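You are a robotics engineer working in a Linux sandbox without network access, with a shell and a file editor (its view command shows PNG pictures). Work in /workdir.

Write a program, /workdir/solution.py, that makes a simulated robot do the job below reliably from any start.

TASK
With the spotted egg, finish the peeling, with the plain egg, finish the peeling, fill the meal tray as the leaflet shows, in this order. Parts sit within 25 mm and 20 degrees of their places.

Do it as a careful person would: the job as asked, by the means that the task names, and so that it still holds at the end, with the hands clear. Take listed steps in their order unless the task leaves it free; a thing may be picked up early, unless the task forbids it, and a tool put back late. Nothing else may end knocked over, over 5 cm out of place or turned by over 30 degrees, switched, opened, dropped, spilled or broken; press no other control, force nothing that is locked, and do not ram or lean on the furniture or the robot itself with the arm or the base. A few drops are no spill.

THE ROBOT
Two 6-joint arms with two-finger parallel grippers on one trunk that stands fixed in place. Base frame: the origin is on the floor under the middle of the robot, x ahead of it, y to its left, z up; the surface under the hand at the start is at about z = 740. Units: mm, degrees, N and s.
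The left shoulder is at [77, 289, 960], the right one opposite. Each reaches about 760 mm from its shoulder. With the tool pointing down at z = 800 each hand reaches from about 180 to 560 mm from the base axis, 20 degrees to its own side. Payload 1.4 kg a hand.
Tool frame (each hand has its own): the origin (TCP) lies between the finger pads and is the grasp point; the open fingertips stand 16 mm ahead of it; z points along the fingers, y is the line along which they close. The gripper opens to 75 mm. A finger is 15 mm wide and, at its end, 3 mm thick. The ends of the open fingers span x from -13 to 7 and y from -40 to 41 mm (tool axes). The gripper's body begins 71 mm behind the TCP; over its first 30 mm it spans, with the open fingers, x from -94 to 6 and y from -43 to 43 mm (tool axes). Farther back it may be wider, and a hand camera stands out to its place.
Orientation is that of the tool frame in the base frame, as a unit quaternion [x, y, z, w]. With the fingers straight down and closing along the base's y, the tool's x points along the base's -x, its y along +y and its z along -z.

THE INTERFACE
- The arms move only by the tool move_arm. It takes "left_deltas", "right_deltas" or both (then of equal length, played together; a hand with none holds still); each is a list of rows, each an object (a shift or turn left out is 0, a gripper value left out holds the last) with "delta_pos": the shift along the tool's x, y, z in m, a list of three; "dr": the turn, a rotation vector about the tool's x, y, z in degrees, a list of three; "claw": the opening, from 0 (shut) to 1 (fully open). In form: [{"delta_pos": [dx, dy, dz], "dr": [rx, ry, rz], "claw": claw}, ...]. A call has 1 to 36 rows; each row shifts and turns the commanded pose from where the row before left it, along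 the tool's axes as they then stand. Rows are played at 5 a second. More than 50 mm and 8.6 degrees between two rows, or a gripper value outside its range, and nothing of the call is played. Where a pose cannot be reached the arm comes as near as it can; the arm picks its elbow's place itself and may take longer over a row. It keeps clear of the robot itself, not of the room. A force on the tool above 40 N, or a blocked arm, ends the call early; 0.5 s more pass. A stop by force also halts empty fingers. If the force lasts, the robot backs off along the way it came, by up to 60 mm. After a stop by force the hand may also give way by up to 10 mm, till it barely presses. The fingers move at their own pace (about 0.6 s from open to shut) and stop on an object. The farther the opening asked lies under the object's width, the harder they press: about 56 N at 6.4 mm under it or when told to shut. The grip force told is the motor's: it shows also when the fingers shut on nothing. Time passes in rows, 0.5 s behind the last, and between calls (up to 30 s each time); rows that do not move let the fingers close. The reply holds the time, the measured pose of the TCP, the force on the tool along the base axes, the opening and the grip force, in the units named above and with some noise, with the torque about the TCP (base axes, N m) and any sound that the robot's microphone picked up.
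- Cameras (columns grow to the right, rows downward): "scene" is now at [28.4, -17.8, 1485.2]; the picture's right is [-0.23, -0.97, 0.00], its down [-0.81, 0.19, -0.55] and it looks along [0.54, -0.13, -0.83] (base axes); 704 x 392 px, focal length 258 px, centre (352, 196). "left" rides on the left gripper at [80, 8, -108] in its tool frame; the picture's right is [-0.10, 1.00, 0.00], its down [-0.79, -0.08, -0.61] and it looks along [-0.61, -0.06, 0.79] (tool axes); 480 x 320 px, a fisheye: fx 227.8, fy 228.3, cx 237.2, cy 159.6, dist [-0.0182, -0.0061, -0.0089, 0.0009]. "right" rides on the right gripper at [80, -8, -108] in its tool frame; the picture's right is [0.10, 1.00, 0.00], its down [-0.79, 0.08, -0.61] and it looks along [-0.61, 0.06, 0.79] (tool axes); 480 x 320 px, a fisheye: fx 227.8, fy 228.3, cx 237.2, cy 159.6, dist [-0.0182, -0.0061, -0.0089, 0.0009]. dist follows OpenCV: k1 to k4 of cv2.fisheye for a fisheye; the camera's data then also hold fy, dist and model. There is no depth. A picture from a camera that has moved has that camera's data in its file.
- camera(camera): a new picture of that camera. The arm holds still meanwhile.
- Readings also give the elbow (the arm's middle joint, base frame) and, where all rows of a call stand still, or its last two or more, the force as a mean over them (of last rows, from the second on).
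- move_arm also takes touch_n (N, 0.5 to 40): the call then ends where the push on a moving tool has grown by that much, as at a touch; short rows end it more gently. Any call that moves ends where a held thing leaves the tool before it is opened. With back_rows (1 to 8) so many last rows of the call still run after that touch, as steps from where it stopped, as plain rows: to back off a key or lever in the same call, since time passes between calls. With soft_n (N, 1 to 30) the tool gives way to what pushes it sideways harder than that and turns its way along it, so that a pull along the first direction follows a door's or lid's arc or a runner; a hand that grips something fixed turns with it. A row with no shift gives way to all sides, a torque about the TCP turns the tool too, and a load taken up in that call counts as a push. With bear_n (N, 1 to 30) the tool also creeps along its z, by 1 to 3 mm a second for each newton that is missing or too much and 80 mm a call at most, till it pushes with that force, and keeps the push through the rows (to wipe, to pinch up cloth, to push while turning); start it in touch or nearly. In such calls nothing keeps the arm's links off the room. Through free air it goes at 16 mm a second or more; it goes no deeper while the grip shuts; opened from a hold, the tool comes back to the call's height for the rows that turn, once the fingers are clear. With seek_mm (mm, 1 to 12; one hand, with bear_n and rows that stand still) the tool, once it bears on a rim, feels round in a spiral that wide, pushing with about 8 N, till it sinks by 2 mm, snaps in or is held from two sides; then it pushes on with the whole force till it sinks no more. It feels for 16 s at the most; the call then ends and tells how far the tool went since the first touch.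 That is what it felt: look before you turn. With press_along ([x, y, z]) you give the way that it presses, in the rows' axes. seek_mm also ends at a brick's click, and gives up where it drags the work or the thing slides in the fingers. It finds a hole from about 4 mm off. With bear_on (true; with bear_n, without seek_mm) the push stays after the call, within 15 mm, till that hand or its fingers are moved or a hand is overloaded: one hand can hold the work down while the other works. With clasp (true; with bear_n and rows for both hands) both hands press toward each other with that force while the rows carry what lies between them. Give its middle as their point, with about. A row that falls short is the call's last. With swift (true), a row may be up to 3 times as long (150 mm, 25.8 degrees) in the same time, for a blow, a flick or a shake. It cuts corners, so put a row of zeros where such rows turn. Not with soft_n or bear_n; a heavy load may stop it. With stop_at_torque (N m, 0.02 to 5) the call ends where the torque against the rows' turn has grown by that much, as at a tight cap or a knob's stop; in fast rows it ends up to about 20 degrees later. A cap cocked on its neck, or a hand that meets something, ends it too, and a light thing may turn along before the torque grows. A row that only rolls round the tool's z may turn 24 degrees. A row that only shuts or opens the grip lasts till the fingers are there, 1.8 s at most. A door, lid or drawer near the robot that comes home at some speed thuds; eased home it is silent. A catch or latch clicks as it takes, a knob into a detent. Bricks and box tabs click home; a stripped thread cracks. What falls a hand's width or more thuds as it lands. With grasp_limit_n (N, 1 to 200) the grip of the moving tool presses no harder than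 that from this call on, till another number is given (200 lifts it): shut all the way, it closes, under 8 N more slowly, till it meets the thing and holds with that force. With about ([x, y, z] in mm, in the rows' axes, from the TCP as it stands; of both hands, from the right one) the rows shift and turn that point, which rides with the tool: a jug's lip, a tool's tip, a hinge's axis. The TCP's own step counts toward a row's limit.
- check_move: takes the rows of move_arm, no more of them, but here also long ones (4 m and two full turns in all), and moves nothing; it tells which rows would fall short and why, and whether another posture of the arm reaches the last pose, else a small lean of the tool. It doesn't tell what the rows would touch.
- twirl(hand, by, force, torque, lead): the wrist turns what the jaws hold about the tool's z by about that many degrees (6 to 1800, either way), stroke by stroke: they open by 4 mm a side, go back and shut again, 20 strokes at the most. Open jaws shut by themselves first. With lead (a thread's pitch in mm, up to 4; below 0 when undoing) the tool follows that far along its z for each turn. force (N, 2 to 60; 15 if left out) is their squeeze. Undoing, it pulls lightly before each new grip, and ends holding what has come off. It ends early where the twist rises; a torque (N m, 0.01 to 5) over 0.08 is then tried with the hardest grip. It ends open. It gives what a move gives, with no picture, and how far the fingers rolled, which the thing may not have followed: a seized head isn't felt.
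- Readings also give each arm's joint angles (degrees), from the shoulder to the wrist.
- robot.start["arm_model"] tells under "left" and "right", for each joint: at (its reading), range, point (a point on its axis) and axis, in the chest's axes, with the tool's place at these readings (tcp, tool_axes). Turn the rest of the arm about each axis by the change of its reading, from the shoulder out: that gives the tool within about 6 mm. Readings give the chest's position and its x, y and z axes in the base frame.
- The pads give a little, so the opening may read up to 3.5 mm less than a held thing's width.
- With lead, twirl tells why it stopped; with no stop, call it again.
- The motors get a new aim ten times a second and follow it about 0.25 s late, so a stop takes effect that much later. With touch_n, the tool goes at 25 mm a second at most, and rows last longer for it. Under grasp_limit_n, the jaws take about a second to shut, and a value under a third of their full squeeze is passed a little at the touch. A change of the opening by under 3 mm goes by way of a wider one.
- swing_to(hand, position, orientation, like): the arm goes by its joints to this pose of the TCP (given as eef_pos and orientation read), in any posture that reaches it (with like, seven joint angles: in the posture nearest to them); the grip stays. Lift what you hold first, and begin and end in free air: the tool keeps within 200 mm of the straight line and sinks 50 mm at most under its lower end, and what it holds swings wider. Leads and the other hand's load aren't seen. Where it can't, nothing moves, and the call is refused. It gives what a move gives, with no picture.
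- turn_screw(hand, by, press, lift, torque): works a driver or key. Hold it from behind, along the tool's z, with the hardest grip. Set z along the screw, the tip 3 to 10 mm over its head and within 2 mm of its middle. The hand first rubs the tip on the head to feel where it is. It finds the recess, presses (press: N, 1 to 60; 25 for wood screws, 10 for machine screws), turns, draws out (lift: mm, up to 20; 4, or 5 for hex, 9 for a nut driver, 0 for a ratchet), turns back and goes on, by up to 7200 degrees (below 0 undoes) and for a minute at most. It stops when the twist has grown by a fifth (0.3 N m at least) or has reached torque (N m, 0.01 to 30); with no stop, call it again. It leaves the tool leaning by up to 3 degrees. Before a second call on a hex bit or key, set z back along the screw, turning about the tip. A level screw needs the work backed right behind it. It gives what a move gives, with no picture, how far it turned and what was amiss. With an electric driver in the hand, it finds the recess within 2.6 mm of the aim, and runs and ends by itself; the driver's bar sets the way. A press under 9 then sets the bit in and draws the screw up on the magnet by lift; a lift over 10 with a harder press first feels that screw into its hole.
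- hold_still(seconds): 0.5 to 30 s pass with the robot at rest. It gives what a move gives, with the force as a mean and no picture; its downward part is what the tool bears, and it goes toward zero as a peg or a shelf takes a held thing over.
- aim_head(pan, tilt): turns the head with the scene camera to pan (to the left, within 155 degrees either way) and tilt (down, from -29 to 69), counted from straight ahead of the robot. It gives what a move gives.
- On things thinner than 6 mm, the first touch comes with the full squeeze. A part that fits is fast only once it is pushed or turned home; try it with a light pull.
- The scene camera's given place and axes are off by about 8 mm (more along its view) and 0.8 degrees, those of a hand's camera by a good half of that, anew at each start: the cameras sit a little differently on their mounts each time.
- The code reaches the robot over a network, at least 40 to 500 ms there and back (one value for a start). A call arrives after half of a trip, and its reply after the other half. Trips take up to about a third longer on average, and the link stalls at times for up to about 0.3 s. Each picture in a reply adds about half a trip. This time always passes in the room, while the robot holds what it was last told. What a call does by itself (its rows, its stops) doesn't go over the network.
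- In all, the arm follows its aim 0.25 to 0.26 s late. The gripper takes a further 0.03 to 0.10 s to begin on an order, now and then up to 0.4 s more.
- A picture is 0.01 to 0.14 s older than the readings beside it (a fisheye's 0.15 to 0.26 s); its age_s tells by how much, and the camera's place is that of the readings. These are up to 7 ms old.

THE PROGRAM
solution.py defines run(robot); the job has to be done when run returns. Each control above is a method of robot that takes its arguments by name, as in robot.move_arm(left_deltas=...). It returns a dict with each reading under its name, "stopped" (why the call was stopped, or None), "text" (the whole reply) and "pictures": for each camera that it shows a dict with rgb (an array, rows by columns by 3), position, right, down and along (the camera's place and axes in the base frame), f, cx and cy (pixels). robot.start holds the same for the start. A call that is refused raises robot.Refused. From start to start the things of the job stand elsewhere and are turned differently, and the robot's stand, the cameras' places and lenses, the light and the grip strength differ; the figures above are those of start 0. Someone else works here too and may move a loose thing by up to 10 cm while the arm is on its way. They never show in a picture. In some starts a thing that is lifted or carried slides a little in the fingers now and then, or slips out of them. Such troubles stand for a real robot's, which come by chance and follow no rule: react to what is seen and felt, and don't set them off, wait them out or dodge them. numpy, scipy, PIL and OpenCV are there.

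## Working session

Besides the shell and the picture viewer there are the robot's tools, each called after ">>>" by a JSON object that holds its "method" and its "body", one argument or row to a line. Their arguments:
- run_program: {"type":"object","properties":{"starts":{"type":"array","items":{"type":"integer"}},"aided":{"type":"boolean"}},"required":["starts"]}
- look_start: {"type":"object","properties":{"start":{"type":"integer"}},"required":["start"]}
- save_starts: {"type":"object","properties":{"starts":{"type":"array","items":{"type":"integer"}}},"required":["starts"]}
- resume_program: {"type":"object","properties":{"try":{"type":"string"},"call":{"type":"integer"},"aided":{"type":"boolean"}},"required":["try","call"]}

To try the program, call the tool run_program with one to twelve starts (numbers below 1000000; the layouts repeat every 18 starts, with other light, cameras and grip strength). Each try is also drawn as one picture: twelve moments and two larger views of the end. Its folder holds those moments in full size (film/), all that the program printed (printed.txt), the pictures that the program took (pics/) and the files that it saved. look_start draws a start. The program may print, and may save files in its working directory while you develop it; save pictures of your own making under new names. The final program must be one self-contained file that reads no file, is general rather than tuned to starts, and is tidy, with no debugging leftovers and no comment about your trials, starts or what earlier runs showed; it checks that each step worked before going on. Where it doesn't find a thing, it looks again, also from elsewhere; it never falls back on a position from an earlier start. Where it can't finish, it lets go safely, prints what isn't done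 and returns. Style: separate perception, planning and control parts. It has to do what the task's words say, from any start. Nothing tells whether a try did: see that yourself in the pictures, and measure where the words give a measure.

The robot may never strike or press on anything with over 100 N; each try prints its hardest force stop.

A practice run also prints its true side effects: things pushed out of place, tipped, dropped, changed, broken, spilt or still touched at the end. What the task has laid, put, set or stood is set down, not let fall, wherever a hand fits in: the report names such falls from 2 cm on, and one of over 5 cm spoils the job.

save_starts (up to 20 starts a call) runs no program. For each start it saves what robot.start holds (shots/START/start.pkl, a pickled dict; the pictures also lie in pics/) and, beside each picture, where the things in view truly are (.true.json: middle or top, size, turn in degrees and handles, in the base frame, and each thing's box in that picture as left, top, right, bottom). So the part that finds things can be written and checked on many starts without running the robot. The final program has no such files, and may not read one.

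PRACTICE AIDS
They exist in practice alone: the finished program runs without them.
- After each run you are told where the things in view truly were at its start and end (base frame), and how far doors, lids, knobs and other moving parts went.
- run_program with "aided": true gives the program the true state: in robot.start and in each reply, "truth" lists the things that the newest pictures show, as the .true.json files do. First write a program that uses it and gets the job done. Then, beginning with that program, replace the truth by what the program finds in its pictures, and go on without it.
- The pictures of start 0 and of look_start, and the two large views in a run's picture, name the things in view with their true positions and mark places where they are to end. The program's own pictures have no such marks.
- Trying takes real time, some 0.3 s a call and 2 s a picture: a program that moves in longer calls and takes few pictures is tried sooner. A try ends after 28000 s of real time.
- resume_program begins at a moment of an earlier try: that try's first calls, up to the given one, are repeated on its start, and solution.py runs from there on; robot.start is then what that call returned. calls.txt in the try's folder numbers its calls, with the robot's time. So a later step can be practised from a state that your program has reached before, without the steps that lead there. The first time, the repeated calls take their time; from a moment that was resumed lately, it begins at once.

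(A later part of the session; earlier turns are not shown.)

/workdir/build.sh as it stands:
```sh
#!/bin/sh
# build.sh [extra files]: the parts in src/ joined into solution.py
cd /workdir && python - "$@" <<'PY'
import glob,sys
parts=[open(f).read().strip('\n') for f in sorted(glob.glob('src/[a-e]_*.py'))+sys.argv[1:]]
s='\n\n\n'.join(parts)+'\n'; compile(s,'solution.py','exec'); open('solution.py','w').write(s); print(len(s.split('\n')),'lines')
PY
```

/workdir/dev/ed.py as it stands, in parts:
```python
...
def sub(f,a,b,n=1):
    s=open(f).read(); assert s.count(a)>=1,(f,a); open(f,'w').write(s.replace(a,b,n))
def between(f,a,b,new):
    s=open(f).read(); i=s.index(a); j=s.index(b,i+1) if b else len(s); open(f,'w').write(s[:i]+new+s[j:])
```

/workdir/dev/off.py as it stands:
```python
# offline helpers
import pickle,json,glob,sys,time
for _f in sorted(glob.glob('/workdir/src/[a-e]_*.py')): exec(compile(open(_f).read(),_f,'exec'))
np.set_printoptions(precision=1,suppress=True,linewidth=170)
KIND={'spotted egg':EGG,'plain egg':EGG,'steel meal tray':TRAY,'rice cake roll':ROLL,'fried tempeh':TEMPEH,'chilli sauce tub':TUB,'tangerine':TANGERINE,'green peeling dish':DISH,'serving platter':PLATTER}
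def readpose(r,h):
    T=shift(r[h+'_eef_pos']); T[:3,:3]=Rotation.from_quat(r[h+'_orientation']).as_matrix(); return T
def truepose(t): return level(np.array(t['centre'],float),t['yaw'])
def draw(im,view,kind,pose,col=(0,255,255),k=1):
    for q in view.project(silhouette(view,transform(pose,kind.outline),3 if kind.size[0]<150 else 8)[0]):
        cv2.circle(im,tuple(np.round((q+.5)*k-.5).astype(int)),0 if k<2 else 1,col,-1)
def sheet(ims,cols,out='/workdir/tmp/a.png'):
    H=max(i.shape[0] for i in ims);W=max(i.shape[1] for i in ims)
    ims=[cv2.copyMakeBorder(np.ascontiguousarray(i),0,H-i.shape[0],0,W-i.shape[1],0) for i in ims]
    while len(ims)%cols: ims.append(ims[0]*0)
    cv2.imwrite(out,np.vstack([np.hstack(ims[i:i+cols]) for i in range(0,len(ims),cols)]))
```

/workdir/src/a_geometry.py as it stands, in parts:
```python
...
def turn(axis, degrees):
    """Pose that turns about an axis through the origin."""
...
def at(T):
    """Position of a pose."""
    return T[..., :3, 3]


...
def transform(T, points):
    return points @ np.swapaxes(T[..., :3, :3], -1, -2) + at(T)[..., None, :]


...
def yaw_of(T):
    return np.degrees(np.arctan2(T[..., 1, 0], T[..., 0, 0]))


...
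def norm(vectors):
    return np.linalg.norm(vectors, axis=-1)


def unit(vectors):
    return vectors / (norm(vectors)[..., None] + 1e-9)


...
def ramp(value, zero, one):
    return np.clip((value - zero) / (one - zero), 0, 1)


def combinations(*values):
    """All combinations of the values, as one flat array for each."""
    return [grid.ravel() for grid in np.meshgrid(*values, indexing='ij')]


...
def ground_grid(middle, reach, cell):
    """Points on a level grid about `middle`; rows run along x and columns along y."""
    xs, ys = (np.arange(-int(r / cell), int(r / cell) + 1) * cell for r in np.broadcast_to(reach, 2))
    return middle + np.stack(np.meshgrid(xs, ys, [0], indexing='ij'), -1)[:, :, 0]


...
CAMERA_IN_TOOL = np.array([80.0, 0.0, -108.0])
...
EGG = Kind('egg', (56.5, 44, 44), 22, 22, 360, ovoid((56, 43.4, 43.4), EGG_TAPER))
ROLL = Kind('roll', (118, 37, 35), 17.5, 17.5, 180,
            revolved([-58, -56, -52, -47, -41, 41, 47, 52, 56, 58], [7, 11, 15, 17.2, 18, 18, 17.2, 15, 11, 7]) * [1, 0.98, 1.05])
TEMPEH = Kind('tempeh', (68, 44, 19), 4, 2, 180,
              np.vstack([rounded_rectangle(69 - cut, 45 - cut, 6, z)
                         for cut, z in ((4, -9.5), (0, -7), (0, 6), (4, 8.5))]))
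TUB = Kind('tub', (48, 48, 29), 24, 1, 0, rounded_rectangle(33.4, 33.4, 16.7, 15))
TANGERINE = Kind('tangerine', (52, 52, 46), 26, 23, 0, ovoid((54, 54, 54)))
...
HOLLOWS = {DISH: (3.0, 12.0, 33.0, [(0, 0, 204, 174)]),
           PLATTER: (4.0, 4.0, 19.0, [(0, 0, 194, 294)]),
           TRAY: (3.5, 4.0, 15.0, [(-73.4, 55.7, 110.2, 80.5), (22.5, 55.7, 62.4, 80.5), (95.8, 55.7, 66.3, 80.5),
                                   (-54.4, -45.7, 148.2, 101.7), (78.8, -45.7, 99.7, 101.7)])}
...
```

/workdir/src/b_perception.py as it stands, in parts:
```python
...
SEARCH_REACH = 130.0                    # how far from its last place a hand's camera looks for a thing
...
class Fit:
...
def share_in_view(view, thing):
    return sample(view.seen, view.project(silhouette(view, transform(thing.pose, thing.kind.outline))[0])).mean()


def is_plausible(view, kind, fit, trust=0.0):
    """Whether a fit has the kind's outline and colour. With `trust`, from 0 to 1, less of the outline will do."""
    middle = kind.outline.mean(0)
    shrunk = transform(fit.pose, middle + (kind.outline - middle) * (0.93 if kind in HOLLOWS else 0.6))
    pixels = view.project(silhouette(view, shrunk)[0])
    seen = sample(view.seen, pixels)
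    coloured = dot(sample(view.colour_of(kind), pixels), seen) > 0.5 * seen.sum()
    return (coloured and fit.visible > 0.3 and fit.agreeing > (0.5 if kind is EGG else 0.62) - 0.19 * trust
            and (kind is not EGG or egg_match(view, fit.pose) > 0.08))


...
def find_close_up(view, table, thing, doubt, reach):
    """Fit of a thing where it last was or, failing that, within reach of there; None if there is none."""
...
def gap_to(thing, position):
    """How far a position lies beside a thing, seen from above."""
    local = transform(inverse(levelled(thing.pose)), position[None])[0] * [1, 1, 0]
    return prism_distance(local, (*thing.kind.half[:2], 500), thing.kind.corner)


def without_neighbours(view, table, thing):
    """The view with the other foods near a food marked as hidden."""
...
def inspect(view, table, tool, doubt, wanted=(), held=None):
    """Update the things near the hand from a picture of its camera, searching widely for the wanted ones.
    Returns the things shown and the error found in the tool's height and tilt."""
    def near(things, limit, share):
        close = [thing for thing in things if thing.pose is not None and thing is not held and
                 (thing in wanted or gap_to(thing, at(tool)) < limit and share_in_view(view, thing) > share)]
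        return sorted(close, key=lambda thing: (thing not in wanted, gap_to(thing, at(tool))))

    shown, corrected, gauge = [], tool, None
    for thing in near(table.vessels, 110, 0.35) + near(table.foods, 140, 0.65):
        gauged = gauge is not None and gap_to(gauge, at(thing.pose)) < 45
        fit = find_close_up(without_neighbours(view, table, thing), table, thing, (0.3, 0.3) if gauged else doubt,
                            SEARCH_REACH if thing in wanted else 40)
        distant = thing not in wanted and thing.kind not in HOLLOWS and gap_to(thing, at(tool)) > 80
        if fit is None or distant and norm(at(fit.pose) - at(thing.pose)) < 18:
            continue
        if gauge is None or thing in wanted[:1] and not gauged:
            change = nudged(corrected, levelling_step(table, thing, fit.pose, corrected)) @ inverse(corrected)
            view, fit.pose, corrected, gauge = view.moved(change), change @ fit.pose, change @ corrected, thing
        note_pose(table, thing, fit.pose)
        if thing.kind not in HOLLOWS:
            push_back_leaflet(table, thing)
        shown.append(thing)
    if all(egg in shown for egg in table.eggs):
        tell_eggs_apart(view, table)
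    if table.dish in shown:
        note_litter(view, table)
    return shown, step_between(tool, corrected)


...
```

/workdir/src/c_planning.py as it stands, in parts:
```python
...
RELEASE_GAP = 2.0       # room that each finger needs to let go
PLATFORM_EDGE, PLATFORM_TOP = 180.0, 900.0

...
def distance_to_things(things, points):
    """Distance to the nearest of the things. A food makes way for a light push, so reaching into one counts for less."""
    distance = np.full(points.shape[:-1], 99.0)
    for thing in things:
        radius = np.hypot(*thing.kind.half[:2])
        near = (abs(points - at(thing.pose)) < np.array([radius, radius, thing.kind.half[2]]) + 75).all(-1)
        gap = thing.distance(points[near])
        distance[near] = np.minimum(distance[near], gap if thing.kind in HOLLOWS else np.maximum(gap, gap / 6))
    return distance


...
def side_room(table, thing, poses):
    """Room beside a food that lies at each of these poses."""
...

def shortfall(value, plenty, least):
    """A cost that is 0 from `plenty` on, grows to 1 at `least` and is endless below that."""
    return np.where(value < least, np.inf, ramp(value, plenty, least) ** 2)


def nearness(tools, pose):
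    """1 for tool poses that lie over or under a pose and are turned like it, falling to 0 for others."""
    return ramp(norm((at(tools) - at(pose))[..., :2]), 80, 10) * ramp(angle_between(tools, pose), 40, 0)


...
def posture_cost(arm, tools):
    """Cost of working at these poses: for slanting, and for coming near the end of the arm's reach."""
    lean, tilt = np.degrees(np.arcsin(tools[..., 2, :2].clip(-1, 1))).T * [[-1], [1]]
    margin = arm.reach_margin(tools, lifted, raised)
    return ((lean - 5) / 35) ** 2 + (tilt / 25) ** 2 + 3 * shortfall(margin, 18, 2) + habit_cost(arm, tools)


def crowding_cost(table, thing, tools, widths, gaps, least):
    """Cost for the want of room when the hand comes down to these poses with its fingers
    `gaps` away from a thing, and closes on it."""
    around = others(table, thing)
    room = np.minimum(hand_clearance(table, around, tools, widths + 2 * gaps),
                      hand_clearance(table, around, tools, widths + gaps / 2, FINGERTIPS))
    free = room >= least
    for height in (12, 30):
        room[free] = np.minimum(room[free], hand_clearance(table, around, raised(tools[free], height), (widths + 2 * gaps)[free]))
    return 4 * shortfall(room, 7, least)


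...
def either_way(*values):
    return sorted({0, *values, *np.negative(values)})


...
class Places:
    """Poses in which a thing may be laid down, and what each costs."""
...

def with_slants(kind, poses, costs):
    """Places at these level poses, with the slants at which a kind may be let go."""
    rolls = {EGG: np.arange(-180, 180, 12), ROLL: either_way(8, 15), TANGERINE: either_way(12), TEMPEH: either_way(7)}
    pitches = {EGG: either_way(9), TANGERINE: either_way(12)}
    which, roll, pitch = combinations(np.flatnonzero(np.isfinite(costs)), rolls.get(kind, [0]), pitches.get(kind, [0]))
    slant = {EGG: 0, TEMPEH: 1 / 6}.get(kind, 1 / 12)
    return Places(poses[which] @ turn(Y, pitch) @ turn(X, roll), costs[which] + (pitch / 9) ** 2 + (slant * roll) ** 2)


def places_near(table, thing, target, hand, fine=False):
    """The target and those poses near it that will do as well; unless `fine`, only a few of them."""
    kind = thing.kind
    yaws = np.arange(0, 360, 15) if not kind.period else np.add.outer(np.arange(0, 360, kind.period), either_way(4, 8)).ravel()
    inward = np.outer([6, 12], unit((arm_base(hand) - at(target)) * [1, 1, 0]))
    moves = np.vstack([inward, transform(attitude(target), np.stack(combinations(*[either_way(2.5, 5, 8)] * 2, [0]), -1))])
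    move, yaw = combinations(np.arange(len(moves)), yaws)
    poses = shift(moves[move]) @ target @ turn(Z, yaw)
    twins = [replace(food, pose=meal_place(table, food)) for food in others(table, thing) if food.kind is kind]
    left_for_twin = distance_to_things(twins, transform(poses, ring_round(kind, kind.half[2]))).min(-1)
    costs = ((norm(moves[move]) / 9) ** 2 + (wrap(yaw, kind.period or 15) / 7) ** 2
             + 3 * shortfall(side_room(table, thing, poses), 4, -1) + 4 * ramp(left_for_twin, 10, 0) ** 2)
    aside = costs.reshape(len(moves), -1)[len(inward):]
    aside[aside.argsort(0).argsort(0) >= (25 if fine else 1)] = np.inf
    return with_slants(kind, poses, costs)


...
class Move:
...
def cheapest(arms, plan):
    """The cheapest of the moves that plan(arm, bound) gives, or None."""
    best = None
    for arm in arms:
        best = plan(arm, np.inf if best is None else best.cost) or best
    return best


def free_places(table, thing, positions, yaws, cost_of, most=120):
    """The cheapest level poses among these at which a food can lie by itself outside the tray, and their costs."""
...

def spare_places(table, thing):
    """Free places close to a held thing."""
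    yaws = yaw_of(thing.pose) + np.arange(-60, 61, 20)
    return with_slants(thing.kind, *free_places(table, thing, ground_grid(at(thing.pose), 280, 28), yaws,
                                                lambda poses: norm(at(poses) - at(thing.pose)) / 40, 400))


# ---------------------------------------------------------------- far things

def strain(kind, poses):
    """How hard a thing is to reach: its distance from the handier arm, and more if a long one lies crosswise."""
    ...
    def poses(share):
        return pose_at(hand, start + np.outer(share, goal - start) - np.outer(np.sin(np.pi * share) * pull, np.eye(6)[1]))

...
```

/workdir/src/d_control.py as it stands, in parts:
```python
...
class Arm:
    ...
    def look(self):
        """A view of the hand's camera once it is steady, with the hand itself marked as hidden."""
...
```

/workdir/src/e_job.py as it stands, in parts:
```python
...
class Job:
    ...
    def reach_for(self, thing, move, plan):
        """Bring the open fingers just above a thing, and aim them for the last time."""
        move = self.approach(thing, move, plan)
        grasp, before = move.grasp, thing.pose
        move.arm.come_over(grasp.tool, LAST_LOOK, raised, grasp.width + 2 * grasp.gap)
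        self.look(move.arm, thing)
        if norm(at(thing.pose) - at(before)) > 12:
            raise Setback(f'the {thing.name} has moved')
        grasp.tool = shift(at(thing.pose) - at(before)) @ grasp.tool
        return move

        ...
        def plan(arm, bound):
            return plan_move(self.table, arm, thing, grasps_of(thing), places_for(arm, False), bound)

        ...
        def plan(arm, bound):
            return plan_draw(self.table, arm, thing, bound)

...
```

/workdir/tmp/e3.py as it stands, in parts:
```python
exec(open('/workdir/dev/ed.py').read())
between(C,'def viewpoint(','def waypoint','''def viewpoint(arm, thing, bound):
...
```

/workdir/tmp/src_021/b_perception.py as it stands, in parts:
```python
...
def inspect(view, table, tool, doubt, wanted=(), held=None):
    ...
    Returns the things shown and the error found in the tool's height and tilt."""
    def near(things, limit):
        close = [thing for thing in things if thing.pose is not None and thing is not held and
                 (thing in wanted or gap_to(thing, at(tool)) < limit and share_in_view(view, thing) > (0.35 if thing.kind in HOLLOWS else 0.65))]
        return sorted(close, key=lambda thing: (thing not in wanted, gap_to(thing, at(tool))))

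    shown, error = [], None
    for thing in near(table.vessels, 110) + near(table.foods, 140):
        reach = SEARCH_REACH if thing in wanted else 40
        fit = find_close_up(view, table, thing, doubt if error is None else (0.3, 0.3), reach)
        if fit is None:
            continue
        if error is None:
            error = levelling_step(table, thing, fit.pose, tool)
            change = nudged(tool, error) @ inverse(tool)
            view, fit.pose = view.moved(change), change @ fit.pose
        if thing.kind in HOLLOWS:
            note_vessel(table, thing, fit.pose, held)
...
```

```bash
cd /workdir && cut -c1-220 runs/027_start2/trace.txt | head -60; echo; cut -c1-220 runs/027_start17/trace.txt | sed -n 12,50p
```

```text
  3 t4 survey cpu4.2 dish(13,23,0;-0) tray(4,10,0;-1) plat(3,8,0;-1) firs(11,6,-0;-2) seco(5,7,-0;-1) tub(12,3,0;0) spot(20,22,0;44)~-4 plai(18,18,0;18)~-4 temp(7,10,0;1) tang(6,8,0;0) leaflet [802.4  77.3   0. ]
  3 t4 plan cpu0.0 None
  6 t15 look#0 l[506, 23, 865](r525 c0 l25 t-1) bias [-0.2 -1.3  0. ] by [-0.2 -1.3  0. ] tray(0,-1,0;-1) cpu0.5
  6 t15 plan cpu1.5 9.3 r[497, -434, 764](r457 c11 l41 t0) -> r[602, -1, 768](r618 c-33 l41 t0) gap9
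 10 t27 look#1 r[498, -434, 827](r458 c11 l42 t0) bias [ 4.4 -0.4 -1. ] by [ 4.4 -0.4 -1. ] plat(2,-0,0;1) firs(2,-1,-0;1) cpu1.0
 13 t31 look#2 r[482, -440, 817](r444 c15 l40 t0) bias [ 5.  -0.2 -1. ] by [0.8 0.3 0. ] plat(-3,-3,0;1) firs(4,-2,-0;1) cpu0.9
 17 t37 look#3 r[484, -444, 797](r447 c15 l41 t0) bias [ 4.9 -0.2 -1. ] by [-0.1  0.   0. ] firs(4,-2,-0;1) cpu0.7
 18 t40 down r[484, -444, 765](r447 c15 l41 t0) miss [ 0.5 -0.3  0.5 -0.1 -0.   0.1]
 20 t43 grip 15 r[483, -443, 763](r446 c15 l40 t0) opening 37.0 force 12.4
 24 t53 look#4 r[586, -2, 803](r603 c-33 l39 t0) bias [-0.4  0.2 -1.1] by [-5.4 -0.4 -0.3] tray(-0,1,0;0) held firs(6,2,-9;-1) [1.2 0.1 6.8 1.1 7.9 1.9] cpu0.3
 24 t53 SETBACK no room to set the first roll down
 28 t59 look#5 r[524, 134, 806](r634 c-46 l47 t6) bias [-1.5  0.1 -0.7] by [-1.9 -0.3  0.2] dish(-5,2,0;0) plai(6,10,0;-6)~-5 held firs(7,2,-9;-0) [ 0.3 -0.1  0.6 -0.1  0.7 -0.6] cpu1.8
 34 t70 let go 52.5
 36 t71 look#6 r[528, 131, 825](r636 c-47 l51 t8) bias [-2.3 -0.  -1. ] by [-1.  -0.1 -0.2] tray(1,2,0;0) dish(3,3,0;0) firs(1,1,-0;2) cpu2.6
 36 t71 plan cpu0.8 14.8 l[552, 146, 764](r515 c14 l41 t10) -> l[609, 4, 768](r623 c24 l40 t2) gap4
 40 t88 look#7 l[552, 138, 823](r517 c15 l40 t9) bias [ 2.4 -2.2 -0.5] by [ 2.6 -0.8 -0. ] dish(2,-4,0;1) tray(1,-1,0;0) firs(1,-2,-0;1) cpu1.1
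 40 t88 SETBACK no way to get at the first roll
 43 t93 let go 85.0
 43 t93 plan cpu0.7 None
 43 t93 plan cpu2.1 4.3 l[554, 142, 765](r518 c-166 l35 t-10) -> l[598, 4, 768](r613 c24 l35 t-9) gap9
 43 t93 relay cpu3.1 600
 43 t93 plan cpu0.8 18.2 l[567, 141, 767](r531 c13 l17 t10) -> l[371, 169, 767](r337 c98 l17 t10) gap4
 47 t101 look#8 l[566, 130, 819](r533 c14 l16 t9) bias [-0.5 -2.4 -0.2] by [-1.9 -0.9  0.4] dish(2,-2,0;-0) tray(0,0,0;-1) firs(1,0,-0;-0) cpu1.0
 47 t101 SETBACK no way to get at the first roll
 50 t106 let go 85.0
 50 t106 plan cpu0.7 None
 50 t106 plan cpu2.2 4.4 l[554, 144, 765](r517 c-167 l34 t-10) -> l[598, 4, 768](r613 c24 l34 t-10) gap9
 50 t106 relay cpu3.3 600
 50 t106 plan cpu0.7 None
 50 t106 plan cpu3.5 13.0 r[538, 140, 771](r649 c-47 l33 t37) -> r[381, 171, 772](r569 c-80 l33 t29) gap5
 54 t128 look#9 r[533, 98, 832](r618 c-45 l31 t36) bias [ 4.8  0.3 -0.7] by [5.6 0.2 0.6] tray(1,3,0;1) dish(-5,2,0;0) firs(7,8,-0;1) cpu0.9
 58 t135 look#10 r[545, 125, 801](r644 c-43 l29 t36) bias [ 5.2 -1.1 -1.9] by [ 0.7 -1.4 -1.2] dish(15,9,0;3) firs(5,7,-0;2) plai(7,15,0;-10)~-23 cpu1.3
 62 t141 down r[546, 143, 776](r657 c-45 l28 t37) miss [ 2.4 -2.4  5.3  0.4 -0.2  0.2]
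 68 t148 grip 30 r[548, 150, 773](r663 c-45 l29 t38) opening 36.0 force 26.8
 72 t155 look#11 r[354, 161, 805](r547 c-62 l26 t27) bias [-0.5 -0.5 -1. ] by [-4.9  0.   0.3] tray(7,-8,0;2) held firs(3,4,-1;0) [ 2.1  0.2 -1.   0.2 -1.4 -1.6] cpu0.3
 78 t164 let go 51.4
 80 t165 look#12 r[363, 149, 839](r541 c-62 l28 t27) bias [ 2.1  0.5 -0.9] by [2.6 1.1 0.1] tray(-0,5,0;0) firs(5,3,-0;1) cpu0.6
 80 t165 plan cpu2.1 7.0 l[362, 180, 765](r324 c16 l35 t0) -> l[596, 9, 768](r610 c24 l34 t-8) gap9
 84 t179 look#13 l[362, 178, 827](r325 c16 l35 t0) bias [ 6.  -2.2 -0. ] by [5.1 0.2 0. ] tray(-4,6,0;1) firs(3,0,-0;0) cpu1.3
 88 t186 look#14 l[360, 177, 793](r324 c16 l35 t0) bias [ 5.6 -2.1 -0.1] by [-0.3  0.2 -0.1] tray(-3,8,0;0) firs(4,1,-0;0) cpu1.0
 89 t189 down l[358, 179, 763](r321 c16 l34 t0) miss [-1.9  1.1 -1.6  0.5  0.4  0.1]
 92 t193 grip 15 l[360, 177, 765](r324 c16 l35 t0) opening 36.8 force 14.6
 96 t200 look#15 l[590, 14, 807](r602 c24 l33 t-6) bias [ 0.6 -1.5 -0. ] by [-3.   0.5 -0. ] tray(1,-3,0;-0) held firs(4,-3,-3;0) same cpu0.4
102 t210 let go 42.3
104 t211 look#16 l[604, 5, 821](r619 c24 l35 t-9) bias [ 0.5 -1.4  0. ] by [-0.3  0.1 -0. ] tray(2,-2,0;0) firs(2,-2,-1;-0) cpu0.7
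104 t211 SERVED first roll [ -5.9  -1.  179.8]
104 t211 plan cpu1.0 21.7 r[641, -284, 768](r581 c70 l41 t-10) -> r[578, 47, 768](r623 c-45 l41 t5) gap9
108 t225 look#17 r[632, -282, 824](r572 c70 l40 t-9) bias [-0.  -0.4 -0.5] by [-1.2 -0.3  1.2] plat(-1,-8,0;2) seco(-0,-1,-0;1) cpu0.4
114 t232 look#18 r[634, -282, 796](r573 c72 l41 t-9) bias [ 0.7 -0.3 -0.3] by [0.8 0.1 0.2] plat(-0,-7,0;2) seco(0,-2,-0;1) cpu1.0
115 t235 down r[638, -283, 768](r578 c72 l41 t-9) miss [-0.8  1.2  0.1  0.2  0.2 -0.1]
117 t239 grip 15 r[640, -283, 769](r580 c72 l41 t-9) opening 35.9 force 10.3
121 t248 look#19 r[574, 45, 809](r618 c-45 l40 t4) bias [-0.6  0.3 -1.3] by [-1.5  0.2 -0.6] tray(-0,1,0;0) firs(8,1,-1;4) held seco(-1,2,1;1) same cpu0.7
129 t260 let go 41.4
131 t261 look#20 r[584, 47, 841](r628 c-36 l43 t7) bias [-0.5  0.3 -1. ] by [-0.4 -0.   0.3] tray(2,-1,0;0) seco(-2,0,-1;1) firs(2,-2,-1;-0) cpu0.4
131 t261 SERVED second roll [  -6.9    9.  -179.1]
131 t261 plan cpu0.3 None
131 t261 plan cpu1.7 1.7 r[763, -300, 768](r703 c-120 l17 t0) -> r[525, -74, 771](r516 c-29 l17 t0) gap9
131 t261 relay cpu2.8 120
131 t261 plan cpu0.1 None
131 t261 plan cpu0.0 None

 32 t52 let go 10.3
 34 t53 look#4 r[591, -254, 854](r533 c39 l20 t-2) bias [ 4.1  0.9 -3.5] by [-2.6  0.2  0.7] plat(9,-1,0;3) tray(-4,-6,0;3) firs(11,-0,-0;3) temp(7,-1,0;3) cpu1.1
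 34 t53 plan cpu0.7 6.4 r[594, -358, 770](r536 c33 l23 t0) -> r[511, -6, 770](r538 c55 l23 t-7) gap9
 37 t57 look#5 r[595, -363, 828](r538 c34 l23 t0) bias [ 4.6  0.3 -3.6] by [-0.3  0.2  0.1] plat(-0,-0,0;3) firs(3,2,-0;3) temp(-1,1,0;3) cpu0.6
 41 t62 look#6 r[585, -356, 799](r527 c33 l22 t0) bias [ 4.7  0.3 -3.4] by [0.3 0.  0.1] plat(-3,1,0;3) firs(2,3,-0;3) temp(-3,2,0;3) cpu0.4
 42 t64 down r[585, -356, 771](r528 c33 l23 t0) miss [ 0.9 -0.4  0.9  0.2 -0.1 -0.2]
 44 t67 grip 15 r[585, -356, 771](r528 c33 l23 t0) opening 36.6 force 12.1
 48 t75 look#7 r[510, -11, 807](r534 c55 l21 t-6) bias [ 2.4  1.9 -2.5] by [-3.6 -0.5  0.3] tray(6,-2,0;3) held firs(4,-3,-3;1) [-0.2  0.6  2.6  0.6  0.7  1.6] cpu0.3
 54 t84 let go 46.1
 56 t85 look#8 r[515, -1, 832](r544 c57 l24 t-8) bias [ 2.9  2.  -2.4] by [-0.2  0.1  0.1] tray(7,-3,0;3) firs(4,-4,-1;2) cpu0.8
 56 t85 SERVED first roll [  -2.1    0.9 -178.9]
 56 t85 plan cpu0.3 None
 56 t85 plan cpu5.3 4.6 r[701, -47, 763](r689 c-120 l16 t0) -> r[477, -1, 766](r513 c53 l17 t0) gap9
 56 t85 relay cpu6.4 600
 56 t85 plan cpu0.1 None
 56 t85 plan cpu0.0 None
 59 t97 look#9 r[619, -84, 845](r598 c0 l39 t0) bias [ 7.4  2.5 -3. ] by [-1.1  0.4  0.1] tray(3,-8,0;2) seco(6,0,-0;1) cpu1.0
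 59 t97 plan cpu0.2 None
 59 t97 plan cpu5.9 4.9 l[714, -38, 763](r736 c-69 l11 t0) -> l[474, 2, 767](r510 c-56 l11 t0) gap9
 59 t97 relay cpu7.0 600
 59 t97 plan cpu0.1 None
 59 t97 plan cpu1.2 17.1 r[702, -58, 772](r686 c52 l33 t-41) -> r[591, -346, 778](r532 c0 l31 t-34) gap5
 62 t111 look#10 r[656, -49, 826](r646 c49 l32 t-41) bias [15.2  2.9 -2.8] by [4.3 0.  0. ] seco(14,5,-0;3) cpu0.3
 65 t115 look#11 r[666, -64, 830](r650 c72 l38 t-41) bias [15.5  2.5 -2.2] by [0.2 0.5 0.3] tray(9,5,0;2) seco(10,7,-0;1) cpu0.9
 68 t119 look#12 r[662, -32, 832](r659 c48 l38 t-41) bias [18.8  3.4 -2.4] by [3.2 0.  0. ] seco(18,15,-0;1) cpu0.3
 71 t122 look#13 r[669, -65, 827](r652 c70 l43 t-42) bias [15.9  2.3 -2.2] by [-2.  0. -0.] seco(11,8,-0;1) cpu0.2
 74 t126 look#14 r[660, -41, 828](r653 c49 l38 t-41) bias [18.5  3.2 -2.5] by [ 2.7 -0.   0. ] seco(17,7,-0;1) cpu0.3
 78 t130 look#15 r[687, -74, 803](r666 c72 l22 t-41) bias [17.7  2.8 -2.7] by [ 0.3  0.  -0. ] seco(13,7,-0;1) cpu0.2
 80 t134 down r[710, -74, 779](r687 c73 l22 t-42) miss [ 2.5 -0.6  6.3 -0.  -0.3 -0.1]
 86 t140 grip 30 r[715, -73, 776](r693 c73 l23 t-44) opening 35.8 force 27.5
 90 t149 look#16 r[563, -349, 814](r505 c18 l23 t-33) bias [ 6.6  1.6 -5.1] by [ 1.3  0.4 -0.5] plat(1,-2,0;2) temp(0,-2,0;1) held seco(12,-3,-4;3) [ 1.1 -0.5  9.2  0.3 -1.4  2.4] cpu0.4
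 97 t159 let go 51.3
 99 t160 look#17 r[568, -297, 840](r508 c4 l21 t-37) bias [ 3.2  1.8 -5.6] by [-0.3 -0.1 -0.3] plat(4,-1,0;2) seco(6,-1,-0;2) temp(3,-2,0;3) cpu0.4
 99 t160 plan cpu0.9 7.2 r[600, -349, 770](r542 c5 l23 t0) -> r[480, 7, 770](r520 c51 l23 t0) gap9
102 t164 look#18 r[599, -353, 825](r541 c5 l23 t0) bias [ 5.3  0.4 -4.3] by [-0.6 -0.1 -0.1] plat(1,-1,0;2) seco(3,-0,-0;2) temp(-1,-0,0;3) cpu0.4
107 t169 look#19 r[596, -348, 798](r538 c6 l22 t0) bias [ 5.6  0.5 -4.3] by [ 0.4  0.1 -0. ] plat(0,1,0;3) seco(2,2,-0;2) temp(-1,2,0;3) cpu0.4
109 t172 down r[597, -346, 773](r539 c6 l22 t0) miss [ 1.  -0.2  2.8  0.1  0.1  0.1]
112 t176 grip 15 r[595, -346, 767](r537 c6 l22 t0) opening 37.0 force 14.2
116 t184 look#20 r[480, 0, 810](r516 c51 l21 t0) bias [ 1.1  1.5 -2.6] by [-2.9 -0.6 -0. ] tray(6,-1,0;3) firs(3,-1,-1;4) held seco(4,-4,-3;2) [0.5 0.8 1.6 0.2 0.7 0.4] cpu0.9
```

```bash
cd /workdir && cat dev/looks.py | head -40; python dev/looks.py 027_start13 3 1.0 - 21 23 26 32 33 34
```

```text
exec(open('/workdir/dev/off.py').read())
def load_looks(run): 
    import io
    return pickle.load(open(f'/workdir/runs/{run}/looks.pkl','rb'))
def view_of(L,after=True):
    bgr=cv2.imdecode(L['jpg'],1); pic=dict(L['picture'],rgb=bgr[...,::-1].copy())
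    tool1=nudged(L['reading'],L['bias']); tool0=nudged(L['reading'],L['bias0'])
    tool=tool1 if after else tool0
    v=View(pic,camera_pose(pic),L['tint']); v.pose=tool@inverse(tool1)@L['cam']; hide_hand(v,tool,L['opening'])
    return v,tool,bgr
def table_from(L,key='before'):
    tb=Table(); tb.leaflet=L['leaflet']
    for t in [tb.dish,tb.tray,tb.platter]+tb.foods: t.pose=L[key].get(t.name)
    return tb
def named(tb,n): return next(t for t in [tb.dish,tb.tray,tb.platter]+tb.foods if t.name==n)
def overlay(L,crop=None,k=1,label='',tb=None,shown=None,v=None):
    v0,tool,bgr=view_of(L); v=v or v0; tb=tb or table_from(L,'after'); shown=L['shown'] if shown is None else shown
    im=cv2.resize(bgr,None,fx=k,fy=k,interpolation=cv2.INTER_CUBIC)
    for t in tb.things:
        if gap_to(t,at(tool))<200:
            col=(0,255,255) if t.name in shown else (255,255,0) if t.name==L['held'] else (0,0,255)
            draw(im,v,t.kind,t.pose,col,k)
            if t.kind is EGG:
                P,N=on_egg(np.array([0,0,0,0.]),np.array([10,45,80,110.])); P=transform(t.pose,P); N=transform(attitude(t.pose),N)
                for q,n,p in zip(v.project(P),N,P):
                    if dot(n,at(v.pose)-p)>0: cv2.circle(im,tuple(np.round((q+.5)*k-.5).astype(int)),2,(255,0,0),-1)
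    if crop is not None:
        c=v.project(at(named(tb,crop[0]).pose)); h=crop[1]
        im=cv2.copyMakeBorder(im,*[int(400*k)]*4,0); x,y=((c.clip(-100,600)+400)*k).astype(int); h=int(h*k); im=im[y-h:y+h,x-h:x+h].copy()
    cv2.putText(im,label,(3,14),0,.5,(255,255,255),1); return im
if __name__=='__main__' and len(sys.argv)>3 and sys.argv[0].endswith('looks.py'):
    Ls=load_looks(sys.argv[1]); cols=int(sys.argv[2]); k=float(sys.argv[3]); crop=None if sys.argv[4]=='-' else (sys.argv[4].split(':')[0],int(sys.argv[4].split(':')[1]))
    sheet([overlay(Ls[int(i)],crop,k,i) for i in sys.argv[5:]],cols)
```

View /workdir/tmp/a.png

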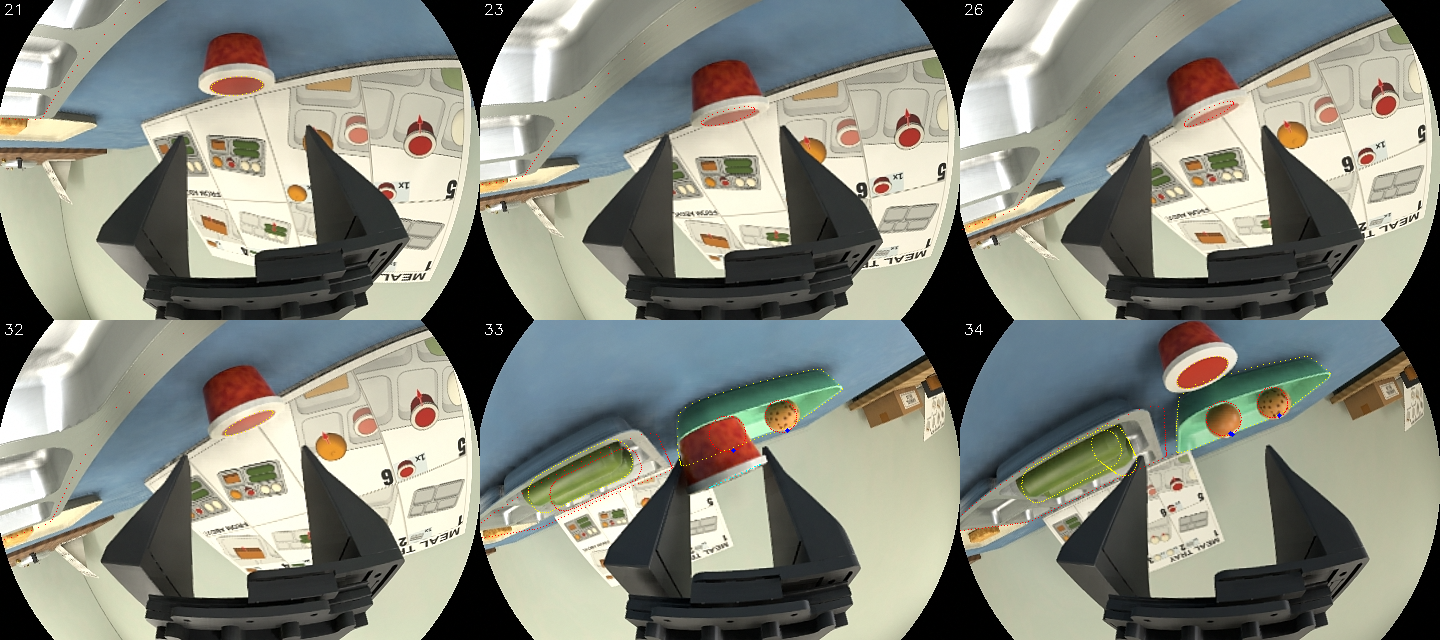

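```bash
cd /workdir && cat > tmp/e4.py <<'E'
exec(open('/workdir/dev/ed.py').read())
between(B,'    def near(things, limit, share):','        if gauge is None or thing in wanted','''    def near(things, limit):
        close = [thing for thing in things if thing.pose is not None and thing is not held
                 and (thing in wanted or gap_to(thing, at(tool)) < limit)]
        return sorted(close, key=lambda thing: (thing not in wanted, gap_to(thing, at(tool))))

    shown, corrected, gauge = [], tool, None
    for thing in near(table.vessels, 110) + near(table.foods, 140):
        alone = without_neighbours(view, table, thing)
        if thing not in wanted and share_in_view(alone, thing) < (0.35 if thing.kind in HOLLOWS else 0.62):
            continue
        gauged = gauge is not None and gap_to(gauge, at(thing.pose)) < 45
        fit = find_close_up(alone, table, thing, (0.3, 0.3) if gauged else doubt, SEARCH_REACH if thing in wanted else 40)
        distant = thing not in wanted and thing.kind not in HOLLOWS and gap_to(thing, at(tool)) > 80
        if fit is None or distant and norm(at(fit.pose) - at(thing.pose)) < 18:
            continue
''')
sub(B,'def is_plausible(','''def shows_well(thing, tool):
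    """Whether a hand's camera would show a thing from a pose; the tub's label pales at a flat angle."""
    return thing.kind is not TUB or unit(transform(tool, CAMERA_IN_TOOL[None])[0] - at(thing.pose))[2] > 0.45


def is_plausible(''')
sub(E,'''        self.look(move.arm, thing)
        if norm(at(thing.pose) - at(before)) > 12:''','''        if shows_well(thing, move.arm.pose):
            self.look(move.arm, thing)
        if norm(at(thing.pose) - at(before)) > 12:''')
sub(C,'PLATFORM_EDGE,','''PINCHED = 100.0         # a move that costs this much is too tight to begin, though one that is under way goes on
PLATFORM_EDGE,''')
between(C,'def shortfall','def nearness','''def shortfall(value, plenty, least, slack=0.0):
    """A cost that is 0 from `plenty` on and grows to 1 at `least`. Below that it is pinched for a `slack`, then endless."""
    cost = ramp(value, plenty, least) ** 2 + (value < least) * PINCHED * (1 + least - value)
    return np.where(value < least - slack, np.inf, cost)


''')
sub(C,"gap if thing.kind in HOLLOWS else np.maximum(gap, gap / 6))","gap if thing.kind in HOLLOWS else gap - gap.clip(-6, 0) * 5 / 6)")
sub(C,"3 * shortfall(margin, 18, 2) +","3 * shortfall(margin, 18, 2, 1.5) +")
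sub(C,"free = room >= least\n","free = room >= least - SLACK\n")
sub(C,"return 4 * shortfall(room, 7, least)","return 4 * shortfall(room, 7, least, SLACK)")
sub(C,"PINCHED = 100.0 ","SLACK = 2.5             # how much less room will do for a move that is under way\nPINCHED = 100.0 ")
sub(C,"shortfall(side_room(table, thing, poses), 4, -1)","shortfall(side_room(table, thing, poses), 4, -1, SLACK)")
sub(C,"best = plan(arm, np.inf if best is None else best.cost) or best","best = plan(arm, PINCHED if best is None else best.cost) or best")
between(C,'def with_slants','def places_near','''def with_slants(kind, poses, costs, fine=False):
    """Places at these level poses, with the slants at which a kind may be let go; if `fine`, with more of them."""
    rolls = {EGG: np.arange(-180, 180, 12), ROLL: either_way(8, 15), TANGERINE: either_way(12), TEMPEH: either_way(7)}
    pitches = {EGG: either_way(9), TANGERINE: either_way(12)}.get(kind, either_way(4, 8) if fine else [0])
    which, roll, pitch = combinations(np.flatnonzero(np.isfinite(costs)), rolls.get(kind, [0]), pitches)
    per_roll, per_pitch = {EGG: (0, 1 / 9), TANGERINE: (1 / 12, 1 / 9), ROLL: (1 / 12, 1 / 4)}.get(kind, (1 / 6, 1 / 4))
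    return Places(poses[which] @ turn(Y, pitch) @ turn(X, roll), costs[which] + (per_roll * roll) ** 2 + (per_pitch * pitch) ** 2)


''')
sub(C,"    return with_slants(kind, poses, costs)\n","    return with_slants(kind, poses, costs, fine)\n")
between(C,'def spare_places','# ----','''def spare_places(table, thing):
    """Free places within easy reach, not far from a held thing."""
    def cost_of(poses):
        return norm(at(poses) - at(thing.pose)) / 110 + 4 * ramp(strain(thing.kind, poses), 500, 650)

    yaws = yaw_of(thing.pose) + np.arange(-60, 61, 20)
    return with_slants(thing.kind, *free_places(table, thing, ground_grid(at(thing.pose), 308, 28), yaws, cost_of, 400), True)


''')
E
python tmp/e4.py; cat dev/replay.py; sed -n '/def plan_draw/,/return move/p' src/c_planning.py | grep -n crowding;  (python dev/serveplan.py 0 2 4 6 8 10 12 > tmp/sp1.txt & python dev/serveplan.py 1 3 13 14 16 17 > tmp/sp2.txt; wait); cat tmp/sp1.txt tmp/sp2.txt
```

```text
# replay.py run... : per-look refit of foods from the truth plus noise; errors in the frame of the nearest vessel
exec(open('/workdir/dev/looks.py').read().split("if __name__")[0])
rng=np.random.default_rng(0); R={}; ims=[]
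kinds=sys.argv[1].split(',')
for run in sys.argv[2:]:
    for i,L in enumerate(load_looks(run)):
        ves=[n for n in L['shown'] if n in('dish','tray','platter')]
        if not ves or L['held'] or not L['truth']: continue
        v,tool,_=view_of(L); tb=table_from(L,'after'); V=named(tb,ves[0]); t=[t for t in L['truth'] if KIND.get(t['name']) is V.kind]
        if not t: continue
        F=V.pose@inverse(turned_like(truepose(t[0]),V.kind,V.pose)); F[2,3]=0
        for th in tb.foods:
            c=[t for t in L['truth'] if KIND.get(t['name']) is th.kind and (th.kind is not EGG or t['name']==th.name)]
            if not c or th.kind.name not in kinds: continue
            t=min(c,key=lambda t:norm(t['centre']-at(th.pose))); T=F@truepose(t)
            if gap_to(Thing('',th.kind,T),at(tool))>60 or share_in_view(v,Thing('',th.kind,T))<.6: continue
            roll=np.degrees(np.arctan2(th.pose[2,1],th.pose[2,2]))
            th.pose=nudged(T@turn(X,roll*(th.kind is EGG)),rng.normal(size=6)*[4,4,0,0,0,8])
            t0=time.time(); f=fit_close_up(v,tb,th,th.pose,(.3,.3)); dt=time.time()-t0
            u=unit((at(T)-at(v.pose))*[1,1,0]); e=at(f.pose)-at(T); dy=wrap(yaw_of(f.pose)-yaw_of(T),th.kind.period or 1e-9)
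            ok=is_plausible(v,th.kind,f); R.setdefault(th.kind.name,[]).append((dot(e,u),dot(e,np.cross(Z,u)),dy,f.agreeing,ok,dt))
            if not ok or norm(e[:2])>5 or abs(dy)>20:
                th.pose=f.pose; ims.append(overlay(L,(th.name,65),1.4,'%s:%d %.2f %d %d'%(run.split('t')[-1],i,f.agreeing,norm(e),dy),tb,[th.name]*int(ok)))
for k,r in R.items():
    r=np.array(r); print(k,len(r),'median',np.median(r,0)[:3],'p90',np.percentile(abs(r[:,:3]),90,0),'agree p5 %.2f ok %.2f t %.2f'%(np.percentile(r[:,3],5),r[:,4].mean(),r[:,5].mean()))
print(len(ims),'bad'); ims and sheet(ims[:28],7)
3:    def crowding(tools):
9:    costs, move = costs + crowding(tools), None
18:        total = worth[k] + costs + crowding(strokes[k] @ tools)
0 |spot l4 |plai l4 |firs r7 |seco Nr11@3S[602, -452, -173] r7 |temp r4 |tub r3 |tang r4 cpu27
2 |spot l13 |plai l10 |firs r9 |seco r16 |temp r5 |tub r9 |tang r3 cpu15
4 |spot l4 |plai l4 |firs r5 |seco r14 |temp r8 |tub r5 |tang l8 cpu14
6 |spot l4 |plai l4 |firs r5 |seco Nr11@0S[593, -399, 26] r7 |temp Rr7[365, -95, -26] l10 |tub r6 |tang l6 cpu27
8 |spot l4 |plai l4 |firs r5 |seco Dr10(37@-31) Nr17@-11S[627, -278, 55] r8 |temp Rr8[295, -200, -57] r6 |tub r7 |tang l8 cpu35
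10 |spot l4 |plai l5 |firs r5 |seco r8 |temp Dl3(50@21) Rl18[295, -270, -82] r4 |tub r3 |tang r3 cpu14
12 |spot l14 |plai l9 |firs r15 |seco Rr12[330, 10, -139] l8 |temp r6 |tub r4 |tang r3 cpu25
1 |spot l4 |plai l4 |firs r6 |seco r13 |temp Dr4(49@-10) r4 |tub r3 |tang r4 cpu12
3 |spot l6 |plai l5 |firs r6 |seco Nr10@2S[596, -292, -152] r7 |temp r4 |tub r3 |tang r3 cpu20
13 |spot l5 |plai l6 |firs r6 |seco Nr16@22S[644, -437, 178] r7 |temp r4 |tub Dl4(49@0) Nl13@-4[398, 208, -139] l5 |tang r4 cpu28
14 |spot l5 |plai l5 |firs r5 |seco Nr19@35S[625, -375, 140] r7 |temp r4 |tub r3 |tang r3 cpu16
16 |spot l8 |plai l10 |firs r6 |seco r16 |temp Dr4(50@-28) r7 |tub r5 |tang r3 cpu16
17 |spot l9 |plai l10 |firs r6 |seco Nr14@-8S[630, -327, 42] r7 |temp r4 |tub r5 |tang r4 cpu24
```

```bash
cd /workdir && ./build.sh dev/trace.py
```

```text
2437 lines
```

>>> {"method": "run_program", "body": {
  "starts": [20,21,22,23],
  "aided": true
}}

```text
start 20: the program ran to its end; ended at 1238 s after 637 calls; force stops 0; side effects: none; picture: runs/028_start20/film.png
truly, at the start (base frame, mm): spotted egg middle [540.0, 320.0, 765.0], turned -16.0 degrees; plain egg middle [535.0, 238.0, 765.0], turned 9.0 degrees; steel meal tray middle [553.0, -19.0, 753.0], turned 176.0 degrees; rice cake roll middle [648.0, -252.0, 762.0], turned 73.0 degrees; rice cake roll middle [499.0, -442.0, 758.0], turned 176.0 degrees; fried tempeh middle [357.0, -196.0, 749.0], turned 144.0 degrees; chilli sauce tub middle [749.0, -306.0, 754.0], turned 28.0 degrees; tangerine middle [457.0, -255.0, 767.0], turned -90.0 degrees; green peeling dish middle [540.0, 280.0, 755.0], turned -90.0 degrees
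truly, at the end (base frame, mm): spotted egg middle [651.0, -79.0, 765.0], turned -87.0 degrees; plain egg middle [601.0, -80.0, 765.0], turned -113.0 degrees; steel meal tray middle [554.0, -19.0, 753.0], turned 176.0 degrees; rice cake roll middle [607.0, 41.0, 762.0], turned 176.0 degrees; rice cake roll middle [598.0, 3.0, 762.0], turned 176.0 degrees; fried tempeh middle [475.0, 34.0, 753.0], turned 177.0 degrees; chilli sauce tub middle [529.0, -74.0, 758.0], turned 40.0 degrees; tangerine middle [452.0, -68.0, 767.0], turned -94.0 degrees; green peeling dish middle [542.0, 281.0, 755.0], turned -89.0 degrees; serving platter middle [565.0, -275.0, 747.0], turned -90.0 degrees
Setback: the tray is not where it was expected
Both eggs are peeled and the tray is filled.

start 21: the program ran to its end; ended at 1004 s after 519 calls; force stops 0; side effects: none; picture: runs/028_start21/film.png
truly, at the start (base frame, mm): spotted egg middle [540.0, 320.0, 765.0], turned -16.0 degrees; plain egg middle [535.0, 238.0, 765.0], turned 9.0 degrees; steel meal tray middle [446.0, -9.0, 753.0], turned -171.0 degrees; rice cake roll middle [674.0, -292.0, 762.0], turned -92.0 degrees; rice cake roll middle [574.0, -303.0, 762.0], turned -102.0 degrees; fried tempeh middle [366.0, -244.0, 749.0], turned 131.0 degrees; chilli sauce tub middle [499.0, -360.0, 758.0], turned -86.0 degrees; tangerine middle [461.0, -266.0, 767.0], turned -92.0 degrees; green peeling dish middle [540.0, 280.0, 755.0], turned -90.0 degrees; serving platter middle [569.0, -289.0, 747.0], turned -92.0 degrees
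truly, at the end (base frame, mm): spotted egg middle [548.0, -49.0, 766.0], turned -73.0 degrees; plain egg middle [495.0, -59.0, 765.0], turned -84.0 degrees; steel meal tray middle [446.0, -9.0, 753.0], turned -171.0 degrees; rice cake roll middle [491.0, 67.0, 762.0], turned 10.0 degrees; rice cake roll middle [495.0, 25.0, 762.0], turned -170.0 degrees; fried tempeh middle [359.0, 23.0, 753.0], turned -171.0 degrees; chilli sauce tub middle [439.0, -62.0, 758.0], turned -159.0 degrees; tangerine middle [355.0, -83.0, 767.0], turned -52.0 degrees; green peeling dish middle [546.0, 270.0, 755.0], turned -90.0 degrees; serving platter middle [569.0, -289.0, 747.0], turned -92.0 degrees
Setback: the right arm stopped: stopped in row 1 (right hand): the held thing left the tool; the commanded pose is now the measured one
Both eggs are peeled and the tray is filled.

start 22: the program ran to its end; ended at 1191 s after 618 calls; force stops 0; side effects: none; picture: runs/028_start22/film.png
truly, at the start (base frame, mm): spotted egg middle [540.0, 320.0, 765.0], turned -16.0 degrees; plain egg middle [535.0, 238.0, 765.0], turned 9.0 degrees; steel meal tray middle [570.0, -22.0, 753.0], turned 7.0 degrees; rice cake roll middle [670.0, -275.0, 762.0], turned -90.0 degrees; rice cake roll middle [344.0, -167.0, 758.0], turned 56.0 degrees; fried tempeh middle [530.0, -235.0, 753.0], turned -85.0 degrees; chilli sauce tub middle [585.0, -407.0, 754.0], turned 100.0 degrees; tangerine middle [457.0, -255.0, 767.0], turned -90.0 degrees; green peeling dish middle [540.0, 280.0, 755.0], turned -90.0 degrees; serving platter middle [565.0, -275.0, 747.0], turned -90.0 degrees
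truly, at the end (base frame, mm): spotted egg middle [462.0, 19.0, 765.0], turned 88.0 degrees; plain egg middle [524.0, 19.0, 766.0], turned 86.0 degrees; steel meal tray middle [571.0, -23.0, 753.0], turned 8.0 degrees; rice cake roll middle [525.0, -95.0, 762.0], turned 8.0 degrees; rice cake roll middle [519.0, -51.0, 762.0], turned 8.0 degrees; fried tempeh middle [651.0, -58.0, 753.0], turned -172.0 degrees; chilli sauce tub middle [593.0, 39.0, 758.0], turned -163.0 degrees; tangerine middle [655.0, 44.0, 767.0], turned -70.0 degrees; green peeling dish middle [541.0, 280.0, 755.0], turned -90.0 degrees; serving platter middle [565.0, -275.0, 747.0], turned -90.0 degrees
Setback: no room to set the plain egg down
Setback: the tray is not where it was expected
Setback: the right arm stopped: stopped in row 6 (right hand): the held thing left the tool; the commanded pose is now the measured one
Both eggs are peeled and the tray is filled.

start 23: the program ran to its end; ended at 920 s after 461 calls; force stops 0; side effects: none; picture: runs/028_start23/film.png
truly, at the start (base frame, mm): spotted egg middle [540.0, 320.0, 765.0], turned -16.0 degrees; plain egg middle [535.0, 238.0, 765.0], turned 9.0 degrees; steel meal tray middle [398.0, 7.0, 753.0], turned -82.0 degrees; rice cake roll middle [670.0, -275.0, 762.0], turned -90.0 degrees; rice cake roll middle [602.0, -275.0, 762.0], turned -90.0 degrees; fried tempeh middle [377.0, -289.0, 749.0], turned -62.0 degrees; chilli sauce tub middle [512.0, -445.0, 754.0], turned 12.0 degrees; tangerine middle [457.0, -255.0, 767.0], turned -90.0 degrees; green peeling dish middle [540.0, 280.0, 755.0], turned -90.0 degrees; serving platter middle [565.0, -275.0, 747.0], turned -90.0 degrees
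truly, at the end (base frame, mm): spotted egg middle [440.0, 109.0, 766.0], turned 8.0 degrees; plain egg middle [447.0, 58.0, 765.0], turned 6.0 degrees; steel meal tray middle [398.0, 7.0, 753.0], turned -82.0 degrees; rice cake roll middle [323.0, 47.0, 762.0], turned -81.0 degrees; rice cake roll middle [367.0, 59.0, 762.0], turned -78.0 degrees; fried tempeh middle [364.0, -81.0, 753.0], turned 99.0 degrees; chilli sauce tub middle [456.0, -7.0, 758.0], turned 112.0 degrees; tangerine middle [469.0, -82.0, 767.0], turned -23.0 degrees; green peeling dish middle [541.0, 278.0, 755.0], turned -89.0 degrees; serving platter middle [565.0, -275.0, 747.0], turned -90.0 degrees
Both eggs are peeled and the tray is filled.
```

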